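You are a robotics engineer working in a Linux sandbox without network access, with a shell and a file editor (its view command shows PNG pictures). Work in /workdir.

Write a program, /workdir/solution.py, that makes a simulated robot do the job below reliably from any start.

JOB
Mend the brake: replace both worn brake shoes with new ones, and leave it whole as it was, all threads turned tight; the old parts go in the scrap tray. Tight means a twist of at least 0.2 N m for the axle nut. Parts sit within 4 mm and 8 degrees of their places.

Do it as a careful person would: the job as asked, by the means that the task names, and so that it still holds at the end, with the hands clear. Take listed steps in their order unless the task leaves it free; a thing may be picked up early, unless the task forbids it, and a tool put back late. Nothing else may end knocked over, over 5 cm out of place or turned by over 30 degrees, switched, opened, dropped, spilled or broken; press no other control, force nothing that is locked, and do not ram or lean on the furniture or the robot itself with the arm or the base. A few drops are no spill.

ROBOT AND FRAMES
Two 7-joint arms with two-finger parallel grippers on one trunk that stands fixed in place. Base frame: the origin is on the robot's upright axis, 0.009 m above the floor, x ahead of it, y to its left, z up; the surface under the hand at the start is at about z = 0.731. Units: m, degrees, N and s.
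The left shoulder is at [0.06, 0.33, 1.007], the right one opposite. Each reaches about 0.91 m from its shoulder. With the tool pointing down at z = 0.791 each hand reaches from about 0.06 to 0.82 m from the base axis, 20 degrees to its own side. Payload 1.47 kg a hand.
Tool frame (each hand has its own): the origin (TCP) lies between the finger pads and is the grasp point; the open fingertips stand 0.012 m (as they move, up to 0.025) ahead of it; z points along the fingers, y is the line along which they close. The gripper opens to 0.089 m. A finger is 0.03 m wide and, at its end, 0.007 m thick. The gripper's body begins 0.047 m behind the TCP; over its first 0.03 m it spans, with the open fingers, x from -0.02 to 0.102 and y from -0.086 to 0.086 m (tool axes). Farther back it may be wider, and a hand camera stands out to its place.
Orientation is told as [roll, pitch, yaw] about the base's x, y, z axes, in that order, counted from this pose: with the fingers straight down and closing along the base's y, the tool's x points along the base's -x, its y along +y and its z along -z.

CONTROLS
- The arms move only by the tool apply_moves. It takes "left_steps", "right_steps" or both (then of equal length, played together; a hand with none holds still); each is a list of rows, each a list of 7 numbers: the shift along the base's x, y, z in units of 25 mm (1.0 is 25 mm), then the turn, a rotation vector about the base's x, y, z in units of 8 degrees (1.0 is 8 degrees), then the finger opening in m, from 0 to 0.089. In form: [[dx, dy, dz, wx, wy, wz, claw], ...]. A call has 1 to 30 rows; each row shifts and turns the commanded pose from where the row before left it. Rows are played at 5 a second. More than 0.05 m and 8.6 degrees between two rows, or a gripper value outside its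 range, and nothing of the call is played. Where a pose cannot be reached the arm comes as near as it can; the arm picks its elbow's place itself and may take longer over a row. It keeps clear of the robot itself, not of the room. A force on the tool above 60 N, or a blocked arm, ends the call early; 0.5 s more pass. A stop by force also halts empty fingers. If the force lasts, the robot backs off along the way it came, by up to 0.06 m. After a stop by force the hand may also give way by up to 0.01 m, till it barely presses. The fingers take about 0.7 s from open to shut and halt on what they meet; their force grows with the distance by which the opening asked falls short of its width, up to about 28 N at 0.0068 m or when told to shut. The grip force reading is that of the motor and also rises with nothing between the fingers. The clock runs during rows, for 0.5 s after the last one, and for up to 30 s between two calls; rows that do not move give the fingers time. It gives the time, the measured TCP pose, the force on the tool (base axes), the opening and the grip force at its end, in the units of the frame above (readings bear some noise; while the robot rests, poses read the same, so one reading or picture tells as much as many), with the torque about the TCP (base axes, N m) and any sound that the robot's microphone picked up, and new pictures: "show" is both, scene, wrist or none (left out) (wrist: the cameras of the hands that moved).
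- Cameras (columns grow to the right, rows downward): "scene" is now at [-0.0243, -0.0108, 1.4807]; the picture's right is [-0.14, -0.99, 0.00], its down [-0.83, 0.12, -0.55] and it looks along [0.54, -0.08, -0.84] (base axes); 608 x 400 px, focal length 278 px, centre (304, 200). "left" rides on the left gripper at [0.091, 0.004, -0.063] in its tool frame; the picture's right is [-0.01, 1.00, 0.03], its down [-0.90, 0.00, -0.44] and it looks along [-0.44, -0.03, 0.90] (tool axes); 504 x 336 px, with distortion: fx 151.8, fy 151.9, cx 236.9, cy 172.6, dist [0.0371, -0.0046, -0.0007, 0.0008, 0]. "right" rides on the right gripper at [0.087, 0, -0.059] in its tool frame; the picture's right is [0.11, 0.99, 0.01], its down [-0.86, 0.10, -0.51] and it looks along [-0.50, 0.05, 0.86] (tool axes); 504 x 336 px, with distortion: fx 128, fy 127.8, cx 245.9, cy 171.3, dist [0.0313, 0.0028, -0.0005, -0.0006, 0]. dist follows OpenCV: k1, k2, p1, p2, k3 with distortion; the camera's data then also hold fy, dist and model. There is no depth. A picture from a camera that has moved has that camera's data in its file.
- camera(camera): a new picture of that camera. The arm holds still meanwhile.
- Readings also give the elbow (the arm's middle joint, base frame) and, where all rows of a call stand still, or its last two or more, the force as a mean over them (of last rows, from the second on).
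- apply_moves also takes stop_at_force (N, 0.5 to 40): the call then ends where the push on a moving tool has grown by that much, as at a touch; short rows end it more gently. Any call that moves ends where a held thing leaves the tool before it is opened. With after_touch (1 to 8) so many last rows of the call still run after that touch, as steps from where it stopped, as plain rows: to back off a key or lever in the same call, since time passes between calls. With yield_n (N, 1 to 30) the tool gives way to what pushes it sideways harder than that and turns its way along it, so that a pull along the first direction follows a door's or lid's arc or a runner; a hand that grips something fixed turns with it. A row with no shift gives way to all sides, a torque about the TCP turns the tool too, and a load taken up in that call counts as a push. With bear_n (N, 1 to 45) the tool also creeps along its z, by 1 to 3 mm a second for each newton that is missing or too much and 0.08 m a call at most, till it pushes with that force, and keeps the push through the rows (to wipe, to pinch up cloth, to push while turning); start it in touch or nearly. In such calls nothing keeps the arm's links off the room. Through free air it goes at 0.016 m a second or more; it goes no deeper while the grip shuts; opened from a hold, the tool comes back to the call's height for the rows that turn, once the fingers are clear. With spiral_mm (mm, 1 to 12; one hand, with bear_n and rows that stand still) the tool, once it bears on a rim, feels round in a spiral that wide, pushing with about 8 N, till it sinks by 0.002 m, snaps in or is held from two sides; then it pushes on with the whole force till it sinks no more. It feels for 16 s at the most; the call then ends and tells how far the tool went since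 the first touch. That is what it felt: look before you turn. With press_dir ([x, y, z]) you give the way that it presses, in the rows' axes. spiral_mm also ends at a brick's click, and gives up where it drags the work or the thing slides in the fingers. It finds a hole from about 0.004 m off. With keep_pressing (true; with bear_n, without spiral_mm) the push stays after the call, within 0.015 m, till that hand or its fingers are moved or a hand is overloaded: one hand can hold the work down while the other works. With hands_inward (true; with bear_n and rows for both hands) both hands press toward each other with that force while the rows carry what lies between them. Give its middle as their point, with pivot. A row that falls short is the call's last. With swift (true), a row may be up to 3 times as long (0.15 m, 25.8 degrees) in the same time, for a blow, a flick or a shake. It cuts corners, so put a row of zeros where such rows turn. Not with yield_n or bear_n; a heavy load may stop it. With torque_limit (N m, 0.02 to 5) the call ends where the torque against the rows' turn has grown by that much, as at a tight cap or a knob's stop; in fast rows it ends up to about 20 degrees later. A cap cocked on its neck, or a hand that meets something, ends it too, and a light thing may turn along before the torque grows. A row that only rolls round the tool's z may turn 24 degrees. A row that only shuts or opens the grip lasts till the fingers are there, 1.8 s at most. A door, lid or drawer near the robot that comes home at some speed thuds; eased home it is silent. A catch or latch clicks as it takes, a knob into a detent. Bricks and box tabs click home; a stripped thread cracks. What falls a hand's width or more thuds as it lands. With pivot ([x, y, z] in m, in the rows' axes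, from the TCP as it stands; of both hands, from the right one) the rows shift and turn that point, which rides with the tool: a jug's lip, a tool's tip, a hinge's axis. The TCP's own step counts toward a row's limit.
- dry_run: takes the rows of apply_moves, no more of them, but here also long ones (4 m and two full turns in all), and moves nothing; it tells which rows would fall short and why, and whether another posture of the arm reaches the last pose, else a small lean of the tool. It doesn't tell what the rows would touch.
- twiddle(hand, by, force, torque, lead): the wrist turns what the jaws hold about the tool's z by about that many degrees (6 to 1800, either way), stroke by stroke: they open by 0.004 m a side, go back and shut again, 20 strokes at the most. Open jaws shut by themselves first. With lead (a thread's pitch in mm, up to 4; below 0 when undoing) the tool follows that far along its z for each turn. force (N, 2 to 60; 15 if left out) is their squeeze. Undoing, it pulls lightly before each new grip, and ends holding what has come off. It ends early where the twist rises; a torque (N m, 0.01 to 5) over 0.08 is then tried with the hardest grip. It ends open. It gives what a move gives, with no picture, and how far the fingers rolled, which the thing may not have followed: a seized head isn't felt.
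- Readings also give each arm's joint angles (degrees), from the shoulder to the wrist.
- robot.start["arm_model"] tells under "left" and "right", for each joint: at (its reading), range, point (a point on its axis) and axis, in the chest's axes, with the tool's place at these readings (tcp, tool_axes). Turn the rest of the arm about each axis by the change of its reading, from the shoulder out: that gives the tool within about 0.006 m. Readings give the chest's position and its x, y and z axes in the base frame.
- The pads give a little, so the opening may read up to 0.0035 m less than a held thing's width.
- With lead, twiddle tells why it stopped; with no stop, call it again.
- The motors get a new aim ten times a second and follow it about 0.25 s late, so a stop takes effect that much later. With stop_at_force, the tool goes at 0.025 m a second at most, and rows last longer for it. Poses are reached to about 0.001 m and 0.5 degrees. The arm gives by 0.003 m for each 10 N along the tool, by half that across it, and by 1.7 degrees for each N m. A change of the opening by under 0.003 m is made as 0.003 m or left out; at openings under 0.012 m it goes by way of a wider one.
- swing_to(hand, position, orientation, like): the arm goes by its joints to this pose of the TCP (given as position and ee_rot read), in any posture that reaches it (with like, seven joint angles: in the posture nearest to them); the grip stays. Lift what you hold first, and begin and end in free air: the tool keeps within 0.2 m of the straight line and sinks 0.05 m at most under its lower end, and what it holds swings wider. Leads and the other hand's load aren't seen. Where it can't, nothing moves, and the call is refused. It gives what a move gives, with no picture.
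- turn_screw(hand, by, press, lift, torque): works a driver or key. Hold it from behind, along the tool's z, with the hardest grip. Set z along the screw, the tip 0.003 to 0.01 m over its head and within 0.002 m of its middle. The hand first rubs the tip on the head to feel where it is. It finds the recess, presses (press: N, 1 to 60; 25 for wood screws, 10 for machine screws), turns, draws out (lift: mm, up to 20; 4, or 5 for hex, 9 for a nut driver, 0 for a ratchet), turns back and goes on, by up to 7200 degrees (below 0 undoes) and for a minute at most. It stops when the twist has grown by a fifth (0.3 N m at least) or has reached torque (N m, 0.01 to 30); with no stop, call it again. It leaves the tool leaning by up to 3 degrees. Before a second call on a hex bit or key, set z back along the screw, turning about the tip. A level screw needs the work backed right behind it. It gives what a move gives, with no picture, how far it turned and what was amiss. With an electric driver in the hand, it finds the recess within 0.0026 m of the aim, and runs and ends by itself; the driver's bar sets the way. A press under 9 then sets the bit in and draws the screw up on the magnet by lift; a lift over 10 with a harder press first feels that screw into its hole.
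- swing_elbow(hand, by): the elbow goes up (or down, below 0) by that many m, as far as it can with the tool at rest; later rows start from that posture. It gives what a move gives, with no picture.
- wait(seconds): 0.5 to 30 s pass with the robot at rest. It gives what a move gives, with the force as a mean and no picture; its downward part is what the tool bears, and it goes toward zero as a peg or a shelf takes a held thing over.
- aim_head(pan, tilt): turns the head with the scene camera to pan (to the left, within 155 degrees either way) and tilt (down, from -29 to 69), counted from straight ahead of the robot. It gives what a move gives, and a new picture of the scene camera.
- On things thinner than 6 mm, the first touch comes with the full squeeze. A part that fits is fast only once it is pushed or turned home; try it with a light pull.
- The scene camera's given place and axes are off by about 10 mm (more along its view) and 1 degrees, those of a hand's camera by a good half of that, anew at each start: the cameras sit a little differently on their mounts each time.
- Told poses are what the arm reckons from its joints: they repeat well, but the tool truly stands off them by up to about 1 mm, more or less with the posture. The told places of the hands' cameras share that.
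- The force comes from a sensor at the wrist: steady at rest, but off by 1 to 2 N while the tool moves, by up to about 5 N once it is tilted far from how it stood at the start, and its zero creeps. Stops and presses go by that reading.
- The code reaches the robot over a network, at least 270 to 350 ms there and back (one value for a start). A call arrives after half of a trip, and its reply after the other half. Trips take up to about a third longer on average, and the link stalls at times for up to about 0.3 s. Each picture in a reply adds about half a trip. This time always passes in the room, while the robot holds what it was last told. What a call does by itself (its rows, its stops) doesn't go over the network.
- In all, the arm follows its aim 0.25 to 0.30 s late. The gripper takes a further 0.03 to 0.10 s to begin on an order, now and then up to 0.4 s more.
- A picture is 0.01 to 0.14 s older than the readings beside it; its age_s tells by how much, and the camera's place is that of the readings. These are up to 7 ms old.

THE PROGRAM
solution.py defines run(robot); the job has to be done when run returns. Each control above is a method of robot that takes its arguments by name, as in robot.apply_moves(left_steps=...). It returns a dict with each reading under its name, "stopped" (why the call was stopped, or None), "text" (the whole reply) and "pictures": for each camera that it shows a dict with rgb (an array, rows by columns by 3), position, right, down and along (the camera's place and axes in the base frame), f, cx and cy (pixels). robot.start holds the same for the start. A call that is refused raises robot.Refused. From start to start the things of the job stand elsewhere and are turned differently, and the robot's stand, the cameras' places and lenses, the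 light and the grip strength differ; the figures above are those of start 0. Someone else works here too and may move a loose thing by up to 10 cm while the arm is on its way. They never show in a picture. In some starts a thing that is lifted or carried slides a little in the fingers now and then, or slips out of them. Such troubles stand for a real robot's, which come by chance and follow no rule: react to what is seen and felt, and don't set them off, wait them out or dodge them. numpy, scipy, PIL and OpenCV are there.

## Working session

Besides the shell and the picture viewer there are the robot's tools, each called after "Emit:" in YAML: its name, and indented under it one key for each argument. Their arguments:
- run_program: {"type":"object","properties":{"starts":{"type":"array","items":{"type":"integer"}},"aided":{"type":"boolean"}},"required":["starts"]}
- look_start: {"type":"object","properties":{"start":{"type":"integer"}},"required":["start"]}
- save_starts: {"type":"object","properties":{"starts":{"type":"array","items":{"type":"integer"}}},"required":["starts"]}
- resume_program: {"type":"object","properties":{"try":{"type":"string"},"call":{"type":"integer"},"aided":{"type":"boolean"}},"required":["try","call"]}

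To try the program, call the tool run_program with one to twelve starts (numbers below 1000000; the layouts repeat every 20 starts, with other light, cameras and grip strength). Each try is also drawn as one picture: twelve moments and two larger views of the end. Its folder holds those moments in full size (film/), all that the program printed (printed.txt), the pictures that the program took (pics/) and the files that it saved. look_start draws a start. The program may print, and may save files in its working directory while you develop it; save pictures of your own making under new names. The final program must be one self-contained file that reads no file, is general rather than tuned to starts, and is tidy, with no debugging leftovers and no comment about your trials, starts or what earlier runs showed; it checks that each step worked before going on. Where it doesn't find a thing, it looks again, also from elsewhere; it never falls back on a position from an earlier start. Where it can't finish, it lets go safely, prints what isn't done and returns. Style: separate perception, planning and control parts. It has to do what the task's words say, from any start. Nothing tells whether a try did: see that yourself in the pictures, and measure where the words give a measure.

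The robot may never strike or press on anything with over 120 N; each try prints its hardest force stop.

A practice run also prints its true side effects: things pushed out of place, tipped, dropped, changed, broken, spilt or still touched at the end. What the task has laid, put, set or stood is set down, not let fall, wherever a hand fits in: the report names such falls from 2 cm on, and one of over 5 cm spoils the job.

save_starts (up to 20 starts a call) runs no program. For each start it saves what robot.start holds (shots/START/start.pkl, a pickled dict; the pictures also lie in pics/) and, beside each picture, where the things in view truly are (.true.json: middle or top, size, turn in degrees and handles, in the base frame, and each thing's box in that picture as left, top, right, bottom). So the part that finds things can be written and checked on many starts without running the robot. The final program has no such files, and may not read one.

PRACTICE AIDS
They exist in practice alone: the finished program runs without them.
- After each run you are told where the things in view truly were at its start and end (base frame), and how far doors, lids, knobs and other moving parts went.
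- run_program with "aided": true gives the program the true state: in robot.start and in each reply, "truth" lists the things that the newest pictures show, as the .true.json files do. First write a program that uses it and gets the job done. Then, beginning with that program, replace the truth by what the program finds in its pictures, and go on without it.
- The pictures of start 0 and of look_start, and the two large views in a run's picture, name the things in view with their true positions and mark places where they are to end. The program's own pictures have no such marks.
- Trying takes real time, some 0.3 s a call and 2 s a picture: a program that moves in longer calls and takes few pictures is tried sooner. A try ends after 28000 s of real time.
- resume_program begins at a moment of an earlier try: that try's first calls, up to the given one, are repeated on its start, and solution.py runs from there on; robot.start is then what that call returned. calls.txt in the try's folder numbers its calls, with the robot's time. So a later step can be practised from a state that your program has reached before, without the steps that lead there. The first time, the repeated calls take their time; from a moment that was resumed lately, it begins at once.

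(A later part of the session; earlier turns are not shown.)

View /workdir/dev/scenes0.png

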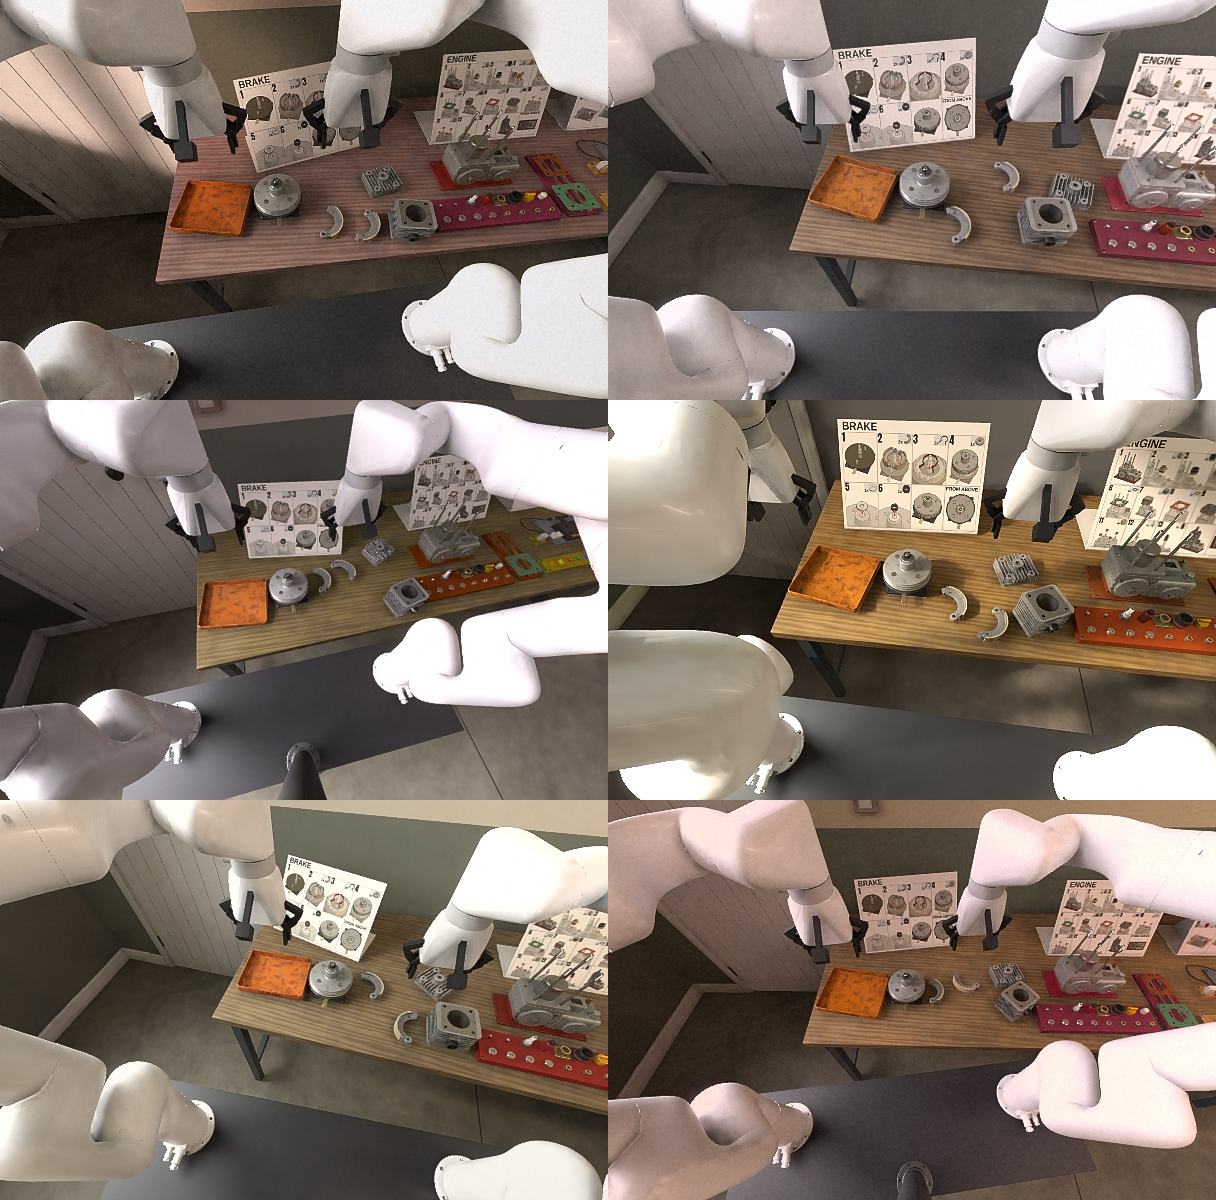

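View /workdir/dev/scenes6.png

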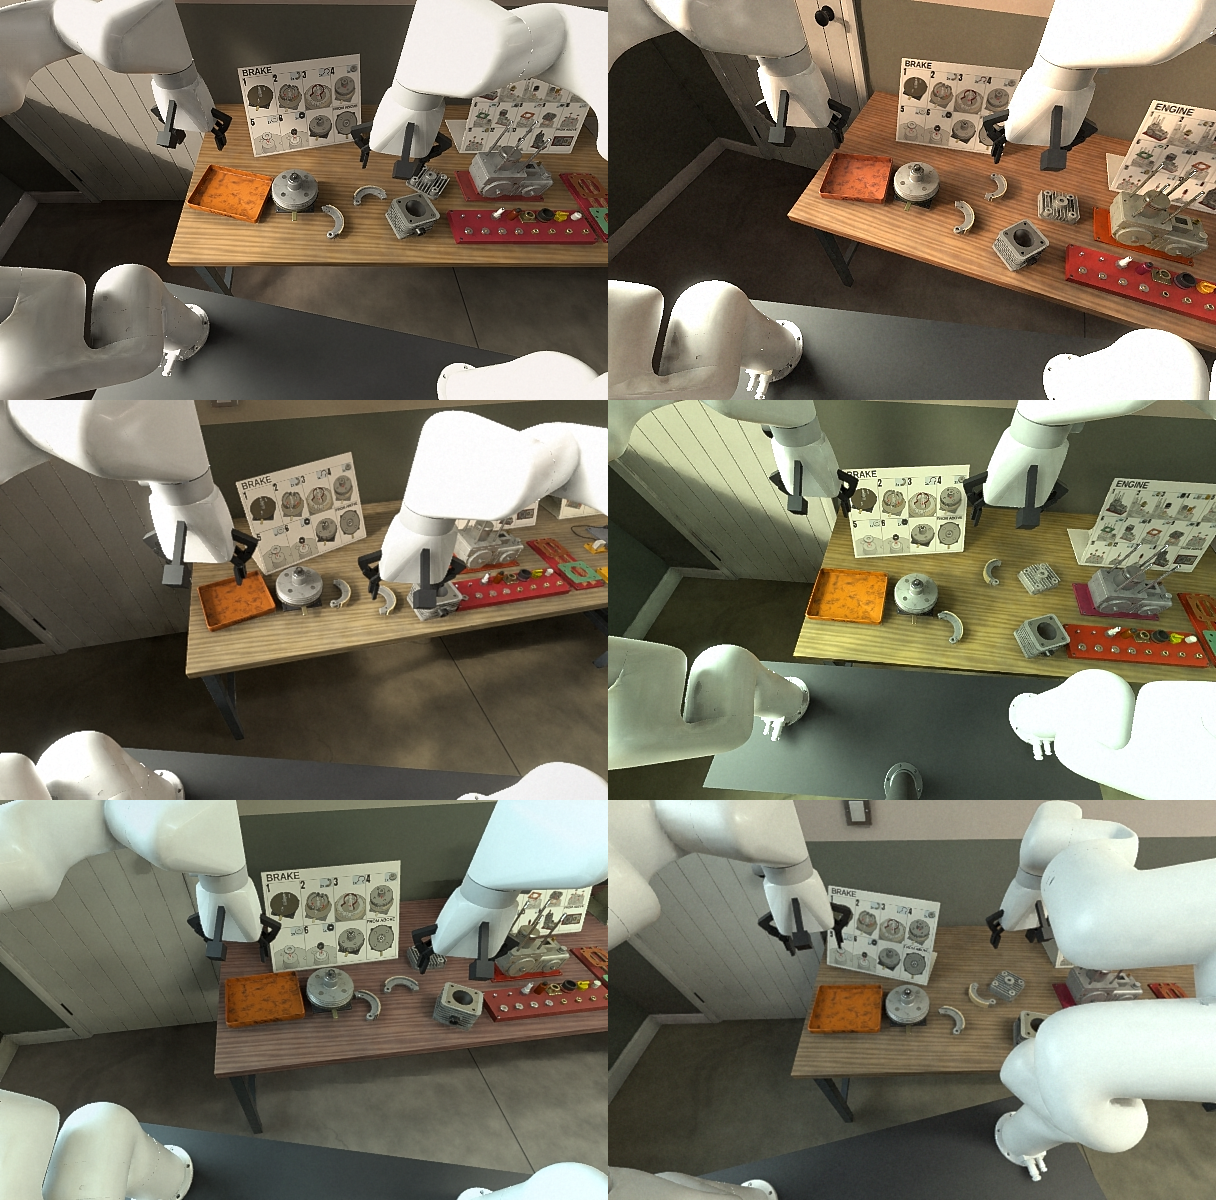

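```bash
cd /workdir; cat > dev/base.py <<'E'
import pickle
import numpy as np
import cv2
from scipy.spatial.transform import Rotation as Rot

R0 = np.diag([-1.0, 1.0, -1.0])
def ori(roll=0, pitch=0, yaw=0):
    return Rot.from_euler('xyz', [roll, pitch, yaw], degrees=True).as_matrix() @ R0

class Arm:
    def __init__(s, robot, side):
        s.robot, s.side = robot, side
        s.take(robot.start)
        s.claw = min(0.089, s.width)
        if s.r[side+'_finger_force'] > 3: s.claw = 0.0
    def take(s, r):
        s.r = r
        s.p = np.array(r[s.side+'_position']); s.R = ori(*r[s.side+'_ee_rot'])
        s.width = r[s.side+'_gripper_width']; s.F = np.array(r[s.side+'_force']); s.T = np.array(r[s.side+'_torque'])
        return r
    def say(s, tag=''):
        r = s.r; k = s.side
        print(tag, 't', r['time_s'], 'p', r[k+'_position'], 'rot', r[k+'_ee_rot'], 'F', r[k+'_force'], 'T', r[k+'_torque'], 'w', s.width, 'gf', r[k+'_finger_force'], 'q', r[k+'_joint angles'], 'stop', r['stopped'])
        known = ('time_s','left_','right_','chest','head pan')
        for l in r['text'].split('\n'):
            if not l.startswith(known): print('     |', l[:400])
    def rows(s, rows, **kw):
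        return s.take(s.robot.apply_moves(**{s.side+'_steps': [[float(v) for v in r] for r in rows]}, **kw))
    def go(s, p=None, R=None, claw=None, step=0.04, turn=8, still=0, **kw):
        p = s.p if p is None else np.array(p, float); R = s.R if R is None else R
        if claw is not None: s.claw = claw
        d = p - s.p; w = Rot.from_matrix(R @ s.R.T).as_rotvec(degrees=True)
        n = int(max(1, np.ceil(np.linalg.norm(d)/step), np.ceil(np.linalg.norm(w)/turn)))
        rows = [[*(d/n/0.025), *(w/n/8), s.claw]]*n + [[0]*6+[s.claw]]*still
        for i in range(0, len(rows), 30):
            r = s.rows(rows[i:i+30], **kw)
            if r['stopped']: break
        return r
    def grip(s, w):
        s.claw = w
        return s.rows([[0]*6+[w]]*2)
    def shot(s, name):
        r = s.robot.camera(camera=s.side)
        pickle.dump(r, open(name+'.pkl', 'wb'))
        return r
def truth(r, name):
    return [t for t in r['truth'] if t['name'] == name]
E
cat > dev/x1.py <<'E'
def run(robot):
    print(robot.start['truth'])
    a = Arm(robot, 'right'); b = Arm(robot, 'left')
    c = robot.start['pictures']['right']
    off = a.R.T @ (c['position'] - a.p); al = a.R.T @ c['along']
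    b.go([0.3, 0.45, 1.1]); b.say()
    def look(t, dist, R, name):
        p = np.array(t) - dist * (R @ al) - R @ off
        a.go(p, R); a.say(name); r = a.shot(name); print(r['text'][:300], list(r.keys()))
    L = np.array([0.683, 0.045, 0.864]); yw = 9
    u = np.array([-np.sin(np.radians(yw)), np.cos(np.radians(yw)), 0])
    look(L + [-0.03,0,0.0], 0.25, ori(0, -30, yw), 'leaf')
    look(L + [-0.03,0,0.05] + 0.09*u, 0.16, ori(0, -30, yw), 'leaf1')
    look(L + [-0.03,0,0.05] - 0.04*u, 0.16, ori(0, -30, yw), 'leaf2')
    a.go([0.45,0,1.0], ori())
    look([0.401,-0.002,0.83], 0.17, ori(), 'drum')
    look([0.401,-0.002,0.80], 0.19, ori(0,-25,0), 'drum2')
    a.go([0.45,-0.1,0.95], ori())
    look([0.31,-0.119,0.76], 0.16, ori(0,25,0), 'shoeB')
    a.go([0.45,-0.2,0.95], ori())
    look([0.532,-0.266,0.76], 0.13, ori(0,25,0), 'shoeA')
    look([0.532,-0.266,0.76], 0.15, ori(0,-10,0), 'shoeA2')
E
cat dev/base.py dev/x1.py > solution.py
```

```text
(no output)
```

Emit:
run_program:
  starts: [9]
  aided: true

```text
start 9: the program ran to its end; ended at 28 s after 20 calls; force stops 0; side effects: none; picture: runs/004_start9/film.png
truly, at the start (base frame, m): new brake shoe middle [0.532, -0.266, 0.748], turned 76.0 degrees; new brake shoe middle [0.31, -0.119, 0.748], turned -65.0 degrees; ribbed alloy drum middle [0.401, -0.002, 0.8], turned -91.0 degrees; axle washer middle [0.401, -0.002, 0.833], turned -91.0 degrees; axle nut middle [0.401, -0.002, 0.842], turned 44.0 degrees; scrap top [0.396, 0.218, 0.741], turned -91.0 degrees; scrap tray middle [0.396, 0.218, 0.75], turned -91.0 degrees; brake leaflet middle [0.683, 0.045, 0.864], turned -81.0 degrees; cylinder barrel middle [0.275, -0.378, 0.777], turned -71.0 degrees
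truly, at the end (base frame, m): new brake shoe middle [0.532, -0.266, 0.748], turned 76.0 degrees; new brake shoe middle [0.31, -0.119, 0.748], turned -65.0 degrees; ribbed alloy drum middle [0.401, -0.002, 0.8], turned -91.0 degrees; axle washer middle [0.401, -0.002, 0.833], turned -91.0 degrees; axle nut middle [0.401, -0.002, 0.842], turned 44.0 degrees; scrap top [0.396, 0.218, 0.741], turned -91.0 degrees; cylinder head middle [0.512, -0.424, 0.759], turned -66.0 degrees; cylinder barrel middle [0.275, -0.378, 0.777], turned -71.0 degrees; brake leaflet middle [0.683, 0.045, 0.864], turned -81.0 degrees; spark plug middle [0.309, -0.594, 0.78], turned -91.0 degrees; scrap tray middle [0.396, 0.218, 0.75], turned -91.0 degrees
one
     | left joints allow a turn about the tool's z of: [60.0, -360.0]
leaf t 5.3 p [0.5568, 0.0126, 0.988] rot [0.0, -29.9, 8.9] F [-0.2, -1.3, 0.2] T [0.16, -0.02, 0.09] w 0.0887 gf 0.0 q [61.6, 9.4, -25.0, 113.2, -18.5, 33.0, -137.8] stop None
     | right joints allow a turn about the tool's z of: [360.0, -40.0]
taken ['stopped', 'text', 'taken', 'truth', 'pictures']
leaf1 t 7.5 p [0.617, 0.1177, 0.9911] rot [0.1, -30.0, 8.8] F [0.1, -1.2, 0.0] T [0.16, -0.01, 0.09] w 0.0887 gf 0.1 q [58.6, 32.2, -21.5, 81.3, -7.1, 43.1, -142.0] stop None
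     | right joints allow a turn about the tool's z of: [350.0, -40.0]
taken ['stopped', 'text', 'taken', 'truth', 'pictures']
leaf2 t 9.7 p [0.6364, -0.0094, 0.9901] rot [0.3, -30.1, 9.0] F [0.0, -1.1, -0.1] T [0.16, 0.0, 0.1] w 0.0887 gf 0.0 q [50.0, 19.0, -21.0, 101.2, -7.8, 33.1, -151.8] stop None
     | right joints allow a turn about the tool's z of: [360.0, -30.0]
taken ['stopped', 'text', 'taken', 'truth', 'pictures']
drum t 13.6 p [0.4143, -0.0142, 0.9174] rot [0.1, 0.4, 0.0] F [-0.2, -0.3, -0.4] T [0.04, -0.02, 0.0] w 0.0887 gf 0.1 q [56.8, 4.4, -15.5, 120.4, 1.9, 55.7, -139.8] stop None
     | right joints allow a turn about the tool's z of: [310.0, -30.0]
taken ['stopped', 'text', 'taken', 'truth', 'pictures']
drum2 t 15.8 p [0.3602, -0.0159, 0.896] rot [0.0, -25.1, -0.5] F [0.0, -1.4, -0.5] T [0.19, -0.03, 0.09] w 0.0887 gf 0.0 q [58.7, -8.7, -6.3, 144.0, -38.1, 34.9, -97.3] stop None
     | right joints allow a turn about the tool's z of: [280.0, -80.0]
taken ['stopped', 'text', 'taken', 'truth', 'pictures']
shoeB t 19.8 p [0.3587, -0.1311, 0.8222] rot [-0.5, 24.7, -0.1] F [-0.6, 1.5, 0.5] T [-0.22, -0.1, 0.09] w 0.0887 gf 0.1 q [56.9, 10.9, -30.1, 130.1, 17.4, 64.5, -164.6] stop None
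     | right joints allow a turn about the tool's z of: [360.0, -10.0]
taken ['stopped', 'text', 'taken', 'truth', 'pictures']
shoeA t 25.2 p [0.5824, -0.2761, 0.7926] rot [0.0, 25.3, 0.0] F [-0.3, 0.9, 0.3] T [-0.14, -0.09, 0.07] w 0.0887 gf 0.1 q [3.9, 43.0, 1.5, 82.8, 1.2, 79.4, -175.3] stop None
     | right joints allow a turn about the tool's z of: [360.0, 0.0]
taken ['stopped', 'text', 'taken', 'truth', 'pictures']
shoeA2 t 27.8 p [0.5428, -0.2766, 0.8336] rot [0.0, -10.1, -0.1] F [-0.1, -0.6, -0.1] T [0.09, -0.01, 0.02] w 0.0887 gf 0.3 q [5.3, 9.1, 1.3, 133.5, -2.9, 27.4, -171.0] stop None
     | right joints allow a turn about the tool's z of: [360.0, 0.0]
taken ['stopped', 'text', 'taken', 'truth', 'pictures']
```

```bash
cd /workdir; ls -R runs/004_start9 | head -60; head -c 1500 runs/004_start9/printed.txt; cat runs/004_start9/calls.txt; cat > dev/mont.py <<'E'
import sys,pickle,cv2,numpy as np,glob
def load(f,cam=None):
    if f.endswith('.pkl'):
        r=pickle.load(open(f,'rb'))
        p=r['pictures'] if 'pictures' in r else {'a':r}
        return list(p.values())[0]['rgb'][:,:,::-1].copy()
    return cv2.imread(f)
if __name__=='__main__':
    sc=float(sys.argv[1]); nc=int(sys.argv[2]); fs=sys.argv[3:]
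    ims=[]
    for f in fs:
        im=load(f); im=cv2.resize(im,(int(504*sc),int(336*sc)),interpolation=cv2.INTER_CUBIC if sc>1 else cv2.INTER_AREA)
        cv2.putText(im,'/'.join(f.split('/')[1:]),(3,12),0,0.4,(0,255,255),1); ims.append(im)
    while len(ims)%nc: ims.append(ims[0]*0)
    cv2.imwrite('/workdir/dev/m.png',np.vstack([np.hstack(ims[i:i+nc]) for i in range(0,len(ims),nc)]))
E
R=runs/004_start9; python3 dev/mont.py 2.5 1 $R/leaf.pkl $R/leaf2.pkl
```

```text
runs/004_start9:
calls.txt
drum.pkl
drum2.pkl
film
film.png
leaf.pkl
leaf1.pkl
leaf2.pkl
pics
printed.txt
shoeA.pkl
shoeA2.pkl
shoeB.pkl
solution.py

runs/004_start9/film:
00_0s.png
01_0s.png
02_5s.png
03_5s.png
04_12s.png
05_12s.png
06_18s.png
07_18s.png
08_25s.png
09_25s.png
10_28s.png
11_28s.png

runs/004_start9/pics:
000_left.json
000_left.png
000_right.json
000_right.png
000_scene.json
000_scene.png
004_right.json
004_right.png
006_right.json
006_right.png
008_right.json
008_right.png
012_right.json
012_right.png
014_right.json
014_right.png
018_right.json
018_right.png
022_right.json
022_right.png
024_right.json
024_right.png
[{'name': 'new brake shoe', 'centre': [0.532, -0.266, 0.748], 'size': [0.057, 0.109, 0.023], 'yaw': 76.0, 'tilt': 0, 'foot_top_z': [0.737, 0.76]}, {'name': 'new brake shoe', 'centre': [0.31, -0.119, 0.748], 'size': [0.057, 0.109, 0.023], 'yaw': -65.0, 'tilt': 180, 'foot_top_z': [0.737, 0.76]}, {'name': 'ribbed alloy drum', 'centre': [0.401, -0.002, 0.8], 'size': [0.137, 0.137, 0.06], 'yaw': -91.0, 'tilt': 0, 'foot_top_z': [0.771, 0.83]}, {'name': 'axle washer', 'centre': [0.401, -0.002, 0.833], 'size': [0.03, 0.03, 0.005], 'yaw': -91.0, 'tilt': 0, 'foot_top_z': [0.83, 0.835]}, {'name': 'axle nut', 'centre': [0.401, -0.002, 0.842], 'size': [0.018, 0.021, 0.01], 'yaw': 44.0, 'tilt':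 0, 'foot_top_z': [0.837, 0.848]}, {'name': 'scrap', 'top': [0.396, 0.218, 0.741], 'size': [0.23, 0.182], 'yaw': -91.0}, {'name': 'scrap tray', 'centre': [0.396, 0.218, 0.75], 'size': [0.237, 0.189, 0.027], 'yaw': -91.0, 'tilt': 0, 'foot_top_z': [0.737, 0.764]}, {'name': 'brake leaflet', 'centre': [0.683, 0.045, 0.864], 'size': [0.402, 0.184, 0.254], 'yaw': -81.0, 'tilt': 0, 'foot_top_z': [0.737, 0.991]}, {'name': 'cylinder barrel', 'centre': [0.275, -0.378, 0.777], 'size': [0.104, 0.105, 0.08], 'yaw': -71.0, 'tilt': 0, 'foot_top_z': [0.737, 0.817]}]
 t 2.9 p [0.3002, 0.4491, 1.1006] rot [0.0, 0.0, 0.1] F [0.2, -0.5, 0.0] T [0.08, 0.03, 0.0] w 0.0887 gf 0.1 q [50.5, -63.5, -36.3, 125.7, -34.1, 109.0, -160.0] stop None
     | left joints allow a turn about the tool's z of: [60.0, -360.0]
leaf t 5.3 p 1 2.9 s apply_moves
2 5.3 s apply_moves
3 5.7 s camera
4 7.5 s apply_moves
5 7.9 s camera
6 9.7 s apply_moves
7 10.1 s camera
8 12.1 s apply_moves
9 13.6 s apply_moves
10 14.0 s camera
11 15.8 s apply_moves
12 16.2 s camera
13 18.1 s apply_moves
14 19.8 s apply_moves
15 20.2 s camera
16 23.0 s apply_moves
17 25.2 s apply_moves
18 25.6 s camera
19 27.8 s apply_moves
20 28.1 s camera
```

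View /workdir/dev/m.png

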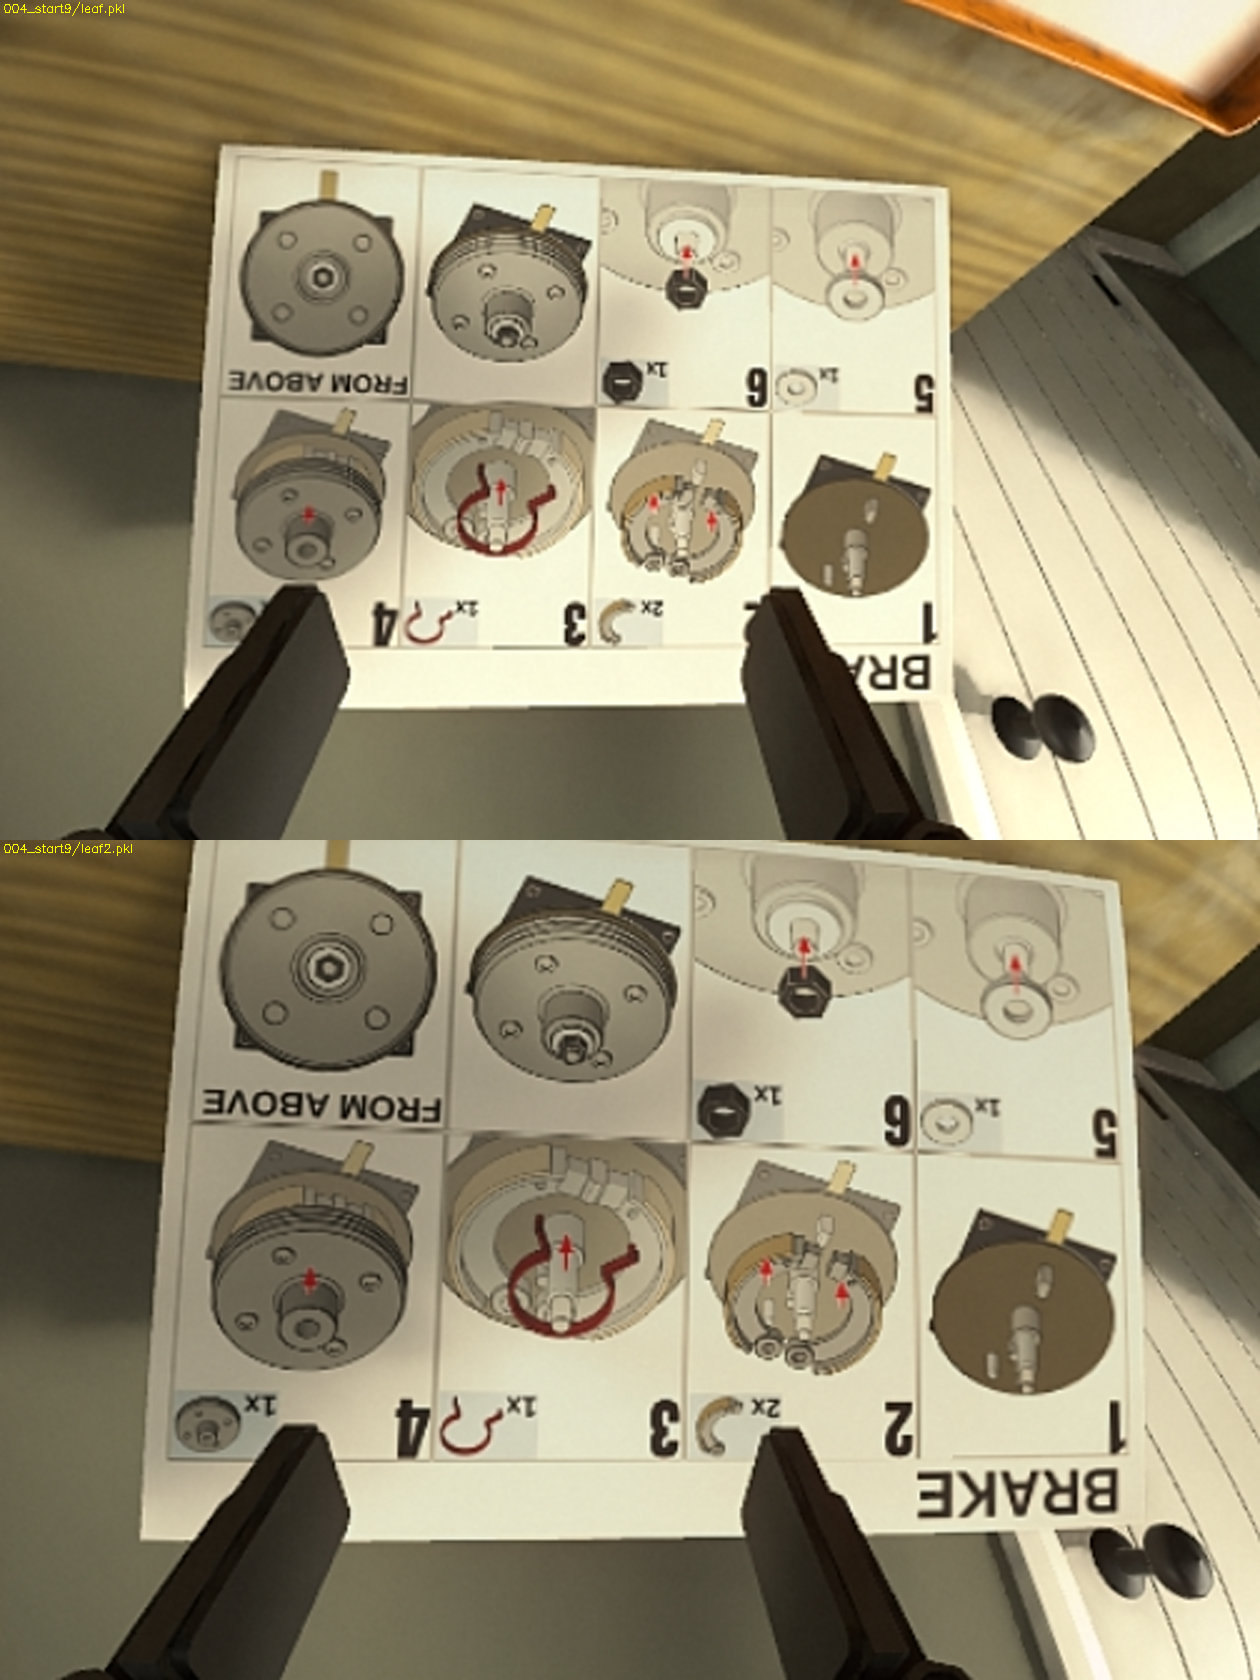

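```bash
cd /workdir; R=runs/004_start9; python3 dev/mont.py 1.7 2 $R/leaf1.pkl $R/drum.pkl $R/drum2.pkl $R/shoeA.pkl $R/shoeA2.pkl $R/shoeB.pkl
```

```text
(no output)
```

View /workdir/dev/m.png

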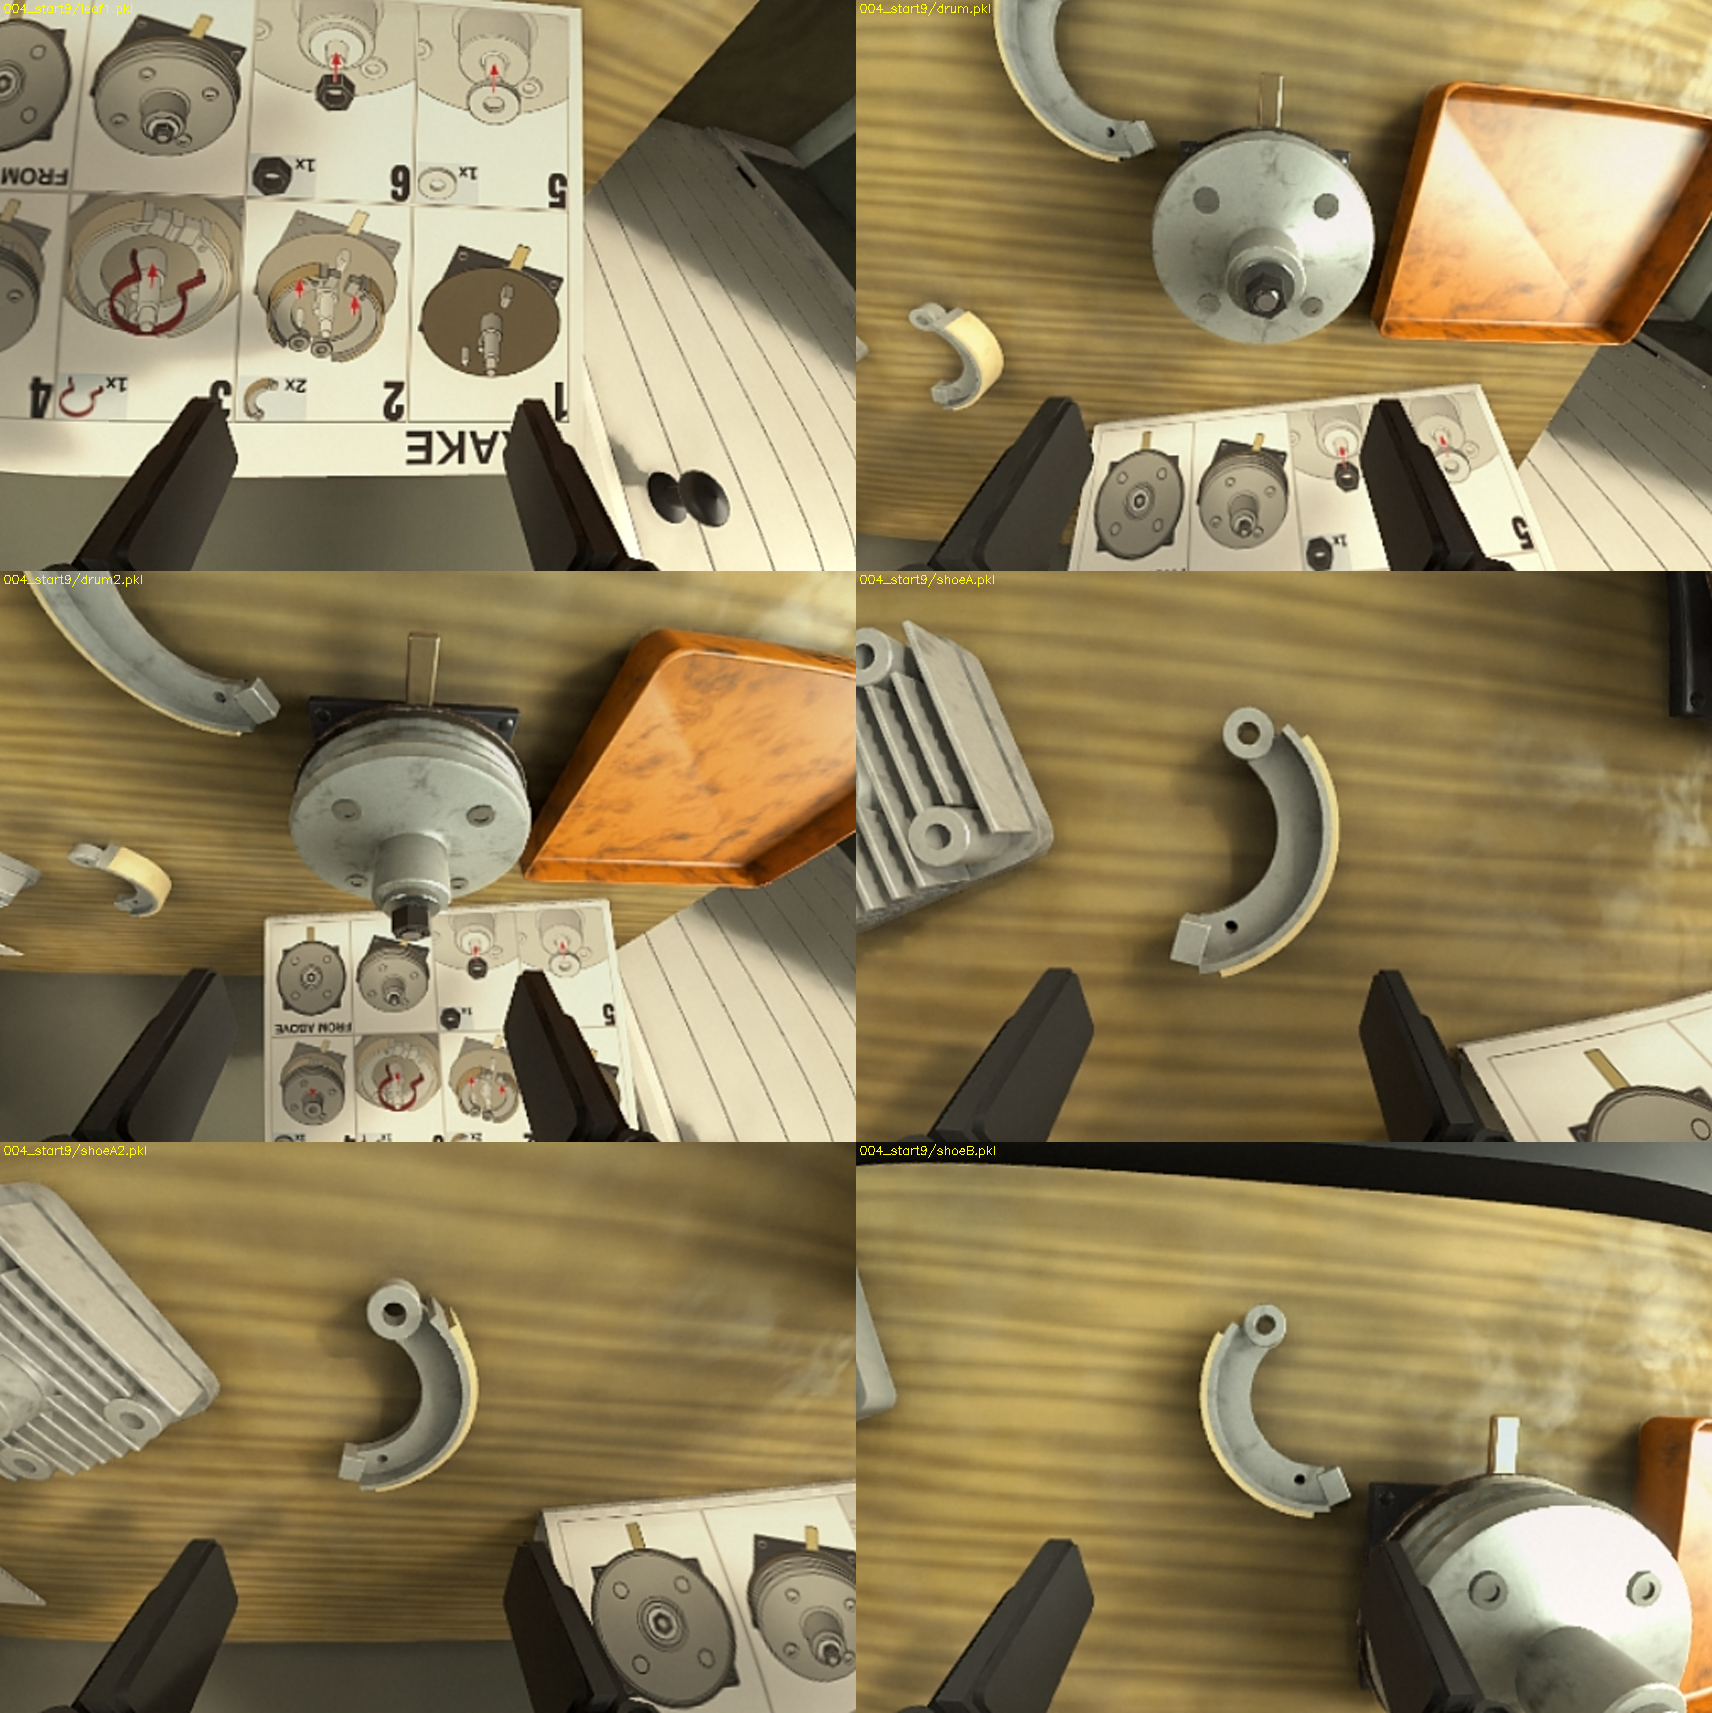

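```bash
cd /workdir; cat > dev/x2.py <<'E'
def run(robot):
    a = Arm(robot, 'right'); b = Arm(robot, 'left')
    b.go([0.3, 0.45, 1.1])
    a.go([0.42,-0.2,0.79], ori())
    for w in (0.089,0.07,0.05,0.04,0.03,0.018,0.008,0.0):
        a.go([0.42,-0.2,0.768], ori(), claw=w, still=2); a.say('w %s'%w)
        if w in (0.089,0.05,0.03,0.018,0.0): a.shot('fing%d'%(w*1000))
        a.go([0.42,-0.2,0.742], step=0.001, stop_at_force=3); a.say(' touch')
        a.go([0.42,-0.2,0.77])
    a.go([0.42,-0.2,0.92], claw=0.04)
    R = ori(0,0,44-90)
    a.go([0.401,-0.002,0.90], R); a.say()
    a.go([0.401,-0.002,0.862], R); a.say(); a.shot('nut0')
    a.grip(0.0); a.say('grip'); r=a.shot('nut1'); print(truth(r,'axle nut'))
    for i in range(4):
        a.take(robot.twiddle(hand='right', by=-360, force=30, lead=-1.5)); a.say('tw')
        r=a.shot('nut%d'%(i+2)); print(truth(r,'axle nut'))
E
cat dev/base.py dev/x2.py > solution.py
```

```text
(no output)
```

Emit:
run_program:
  starts: [9]
  aided: true

```text
start 9: the program ran to its end; ended at 192 s after 45 calls; force stops 0; side effects: the hand isn't clear of bk washer; bk nut was turned back after it was tightened; picture: runs/005_start9/film.png
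truly, at the start (base frame, m): new brake shoe middle [0.532, -0.266, 0.748], turned 76.0 degrees; new brake shoe middle [0.31, -0.119, 0.748], turned -65.0 degrees; ribbed alloy drum middle [0.401, -0.002, 0.8], turned -91.0 degrees; axle washer middle [0.401, -0.002, 0.833], turned -91.0 degrees; axle nut middle [0.401, -0.002, 0.842], turned 44.0 degrees; scrap top [0.396, 0.218, 0.741], turned -91.0 degrees; scrap tray middle [0.396, 0.218, 0.75], turned -91.0 degrees; brake leaflet middle [0.683, 0.045, 0.864], turned -81.0 degrees; cylinder barrel middle [0.275, -0.378, 0.777], turned -71.0 degrees
truly, at the end (base frame, m): new brake shoe middle [0.532, -0.266, 0.748], turned 76.0 degrees; new brake shoe middle [0.31, -0.119, 0.748], turned -65.0 degrees; ribbed alloy drum middle [0.401, -0.002, 0.8], turned -91.0 degrees; axle washer middle [0.401, -0.002, 0.833], turned -91.0 degrees; axle nut middle [0.401, -0.002, 0.849], turned 45.0 degrees; scrap top [0.396, 0.218, 0.741], turned -91.0 degrees; scrap tray middle [0.396, 0.218, 0.75], turned -91.0 degrees; brake leaflet middle [0.683, 0.045, 0.864], turned -81.0 degrees; cylinder barrel middle [0.275, -0.378, 0.777], turned -71.0 degrees
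 [360.0, -10.0]
     | stopped in row 8 (right hand): the force on the tool changed by as much as was asked; the commanded pose now lies on the row's line, as far along as the tool got
 t 56.4 p [0.401, -0.0016, 0.8996] rot [-0.4, 0.3, -46.3] F [0.5, -0.2, 0.2] T [0.02, 0.06, 0.0] w 0.04 gf 0.0 q [61.2, 5.7, -17.8, 122.0, 2.5, 52.9, -91.7] stop None
     | right joints allow a turn about the tool's z of: [270.0, -80.0]
 t 57.5 p [0.4013, -0.0025, 0.8612] rot [0.1, 0.0, -45.5] F [0.1, 0.0, 0.4] T [-0.01, 0.0, 0.01] w 0.04 gf 0.2 q [60.5, 8.9, -17.0, 125.2, 3.7, 46.2, -93.3] stop None
     | right joints allow a turn about the tool's z of: [300.0, -80.0]
grip t 59.5 p [0.4016, -0.0017, 0.8612] rot [0.4, 0.1, -45.5] F [2.2, 2.2, 0.2] T [0.02, -0.04, 0.0] w 0.018 gf 28.0 q [60.5, 8.9, -17.0, 125.3, 3.7, 45.9, -93.4] stop None
     | right joints allow a turn about the tool's z of: [300.0, -80.0]
[{'name': 'axle nut', 'centre': [0.401, -0.002, 0.842], 'size': [0.018, 0.021, 0.01], 'yaw': 44.0, 'tilt': 0, 'foot_top_z': [0.837, 0.848]}]
tw t 92.0 p [0.4015, -0.0014, 0.8628] rot [-0.2, 0.7, -45.5] F [-0.1, 0.1, 0.0] T [-0.02, -0.01, -0.01] w 0.0284 gf 0.0 q [41.5, 8.8, 2.2, 124.5, 0.5, 46.9, -91.2] stop None
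     | fingers rolled: -360.0
     | strokes: 3
[{'name': 'axle nut', 'centre': [0.401, -0.002, 0.844], 'size': [0.018, 0.021, 0.01], 'yaw': 44.0, 'tilt': 0, 'foot_top_z': [0.839, 0.849]}]
tw t 124.7 p [0.4019, -0.0012, 0.8644] rot [-1.1, 0.4, -45.3] F [-0.1, 0.1, -0.1] T [-0.02, -0.02, 0.0] w 0.0284 gf 0.1 q [30.6, 9.5, 13.5, 123.4, -2.5, 48.5, -89.1] stop None
     | fingers rolled: -360.0
     | strokes: 3
[{'name': 'axle nut', 'centre': [0.401, -0.002, 0.846], 'size': [0.018, 0.021, 0.01], 'yaw': 45.0, 'tilt': 0, 'foot_top_z': [0.84, 0.851]}]
tw t 158.0 p [0.4022, -0.0018, 0.8657] rot [-1.3, -0.7, -45.5] F [-0.1, 0.1, 0.2] T [-0.02, 0.0, 0.0] w 0.0284 gf 0.1 q [24.7, 9.8, 19.9, 123.2, -5.4, 49.0, -86.5] stop None
     | fingers rolled: -360.0
     | strokes: 3
[{'name': 'axle nut', 'centre': [0.401, -0.002, 0.847], 'size': [0.018, 0.021, 0.01], 'yaw': 45.0, 'tilt': 0, 'foot_top_z': [0.842, 0.852]}]
tw t 191.8 p [0.4015, -0.0012, 0.8676] rot [-0.7, -1.2, -45.7] F [0.0, 0.2, -0.3] T [-0.04, 0.01, 0.0] w 0.0281 gf 0.0 q [21.1, 9.5, 23.8, 123.6, -6.6, 48.6, -85.2] stop None
     | fingers rolled: -360.0
     | strokes: 3
[{'name': 'axle nut', 'centre': [0.401, -0.002, 0.849], 'size': [0.018, 0.021, 0.01], 'yaw': 45.0, 'tilt': 0, 'foot_top_z': [0.844, 0.854]}]
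```

```bash
cd /workdir; R=runs/005_start9; grep -v '|' $R/printed.txt | cut -c1-150 | head -18; python3 dev/mont.py 1.2 3 $R/fing{89,50,30,18,0}.pkl $R/nut{0,1,4,5}.pkl
```

```text
w 0.089 t 7.0 p [0.4196, -0.1997, 0.7678] rot [0.0, 0.0, 0.1] F [-0.1, -0.1, 0.0] T [0.01, -0.01, 0.01] w 0.0887 gf 0.1 q [58.9, 9.4, -37.1, 147.0, 13
 touch t 12.5 p [0.42, -0.1993, 0.7496] rot [0.0, -0.1, 0.1] F [0.1, 0.0, 0.2] T [0.02, 0.01, 0.0] w 0.0887 gf 0.1 q [56.2, 13.3, -33.3, 146.7, 18.7, 
w 0.07 t 15.0 p [0.4202, -0.1996, 0.7683] rot [0.0, -0.1, -0.4] F [0.0, -0.3, -0.2] T [0.04, 0.0, 0.01] w 0.0699 gf 0.1 q [58.1, 9.3, -36.4, 146.9, 12
 touch t 18.7 p [0.4203, -0.1996, 0.7563] rot [0.0, -0.1, -0.4] F [-0.1, -0.1, 0.1] T [0.03, -0.02, 0.0] w 0.0699 gf 0.0 q [56.5, 11.9, -34.1, 146.7, 
w 0.05 t 21.3 p [0.4201, -0.2004, 0.768] rot [0.0, -0.1, 0.1] F [-0.2, -0.4, -0.1] T [0.05, -0.03, 0.0] w 0.0499 gf 0.2 q [57.4, 9.2, -35.8, 147.0, 12
 touch t 24.6 p [0.4206, -0.2002, 0.7605] rot [0.0, -0.1, 0.1] F [-0.1, -0.1, 0.1] T [0.03, -0.04, 0.01] w 0.0499 gf 0.1 q [56.4, 10.9, -34.4, 146.8, 
w 0.04 t 27.1 p [0.4208, -0.1994, 0.7682] rot [0.0, -0.1, 0.1] F [-0.3, -0.3, -0.1] T [0.04, -0.04, 0.0] w 0.04 gf 0.0 q [57.1, 9.3, -35.4, 146.9, 12.
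 touch t 29.7 p [0.4214, -0.1998, 0.7618] rot [0.0, -0.1, 0.1] F [-0.1, 0.0, 0.1] T [0.0, -0.04, 0.01] w 0.04 gf 0.0 q [56.2, 10.7, -34.3, 146.7, 14.4
w 0.03 t 32.3 p [0.4201, -0.1998, 0.7683] rot [0.0, 0.4, 0.1] F [0.0, -0.1, -0.3] T [0.01, 0.0, 0.0] w 0.0299 gf 0.0 q [56.6, 9.3, -35.1, 146.6, 12.3,
 touch t 35.4 p [0.4199, -0.1995, 0.7629] rot [0.0, 0.4, 0.1] F [-0.3, -0.3, 0.4] T [0.04, -0.02, 0.0] w 0.0299 gf 0.1 q [55.9, 10.5, -34.1, 146.5, 14
w 0.018 t 37.9 p [0.4204, -0.1995, 0.7681] rot [0.0, 0.3, 0.1] F [-0.1, -0.1, 0.0] T [0.01, -0.02, 0.0] w 0.018 gf 0.1 q [56.2, 9.3, -34.7, 146.6, 12.
 touch t 40.8 p [0.4203, -0.1995, 0.7629] rot [0.0, 0.3, 0.1] F [-0.2, -0.3, 0.2] T [0.05, -0.04, 0.01] w 0.018 gf 0.1 q [55.6, 10.4, -33.8, 146.6, 13
w 0.008 t 43.3 p [0.42, -0.1991, 0.7683] rot [0.1, -0.2, -0.4] F [0.0, 0.0, -0.3] T [0.0, -0.01, 0.0] w 0.0081 gf 0.0 q [56.2, 9.0, -34.6, 147.1, 11.8
 touch t 45.9 p [0.4195, -0.1995, 0.7628] rot [0.1, -0.2, -0.4] F [0.1, -0.1, 0.5] T [0.01, 0.01, 0.0] w 0.0081 gf 0.1 q [55.5, 10.1, -33.6, 147.2, 13
w 0.0 t 48.6 p [0.42, -0.2001, 0.7677] rot [0.1, -0.2, 0.1] F [-0.3, -0.2, 0.1] T [0.03, -0.05, 0.0] w 0.0 gf 22.3 q [55.6, 9.0, -34.1, 147.2, 11.8, 2
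 touch t 51.6 p [0.42, -0.1999, 0.7621] rot [0.1, -0.2, 0.1] F [-0.2, 0.0, 0.4] T [0.02, -0.06, 0.0] w 0.0 gf 22.3 q [54.9, 10.3, -33.1, 147.1, 13.5, 
 t 56.4 p [0.401, -0.0016, 0.8996] rot [-0.4, 0.3, -46.3] F [0.5, -0.2, 0.2] T [0.02, 0.06, 0.0] w 0.04 gf 0.0 q [61.2, 5.7, -17.8, 122.0, 2.5, 52.9, 
 t 57.5 p [0.4013, -0.0025, 0.8612] rot [0.1, 0.0, -45.5] F [0.1, 0.0, 0.4] T [-0.01, 0.0, 0.01] w 0.04 gf 0.2 q [60.5, 8.9, -17.0, 125.2, 3.7, 46.2, 
```

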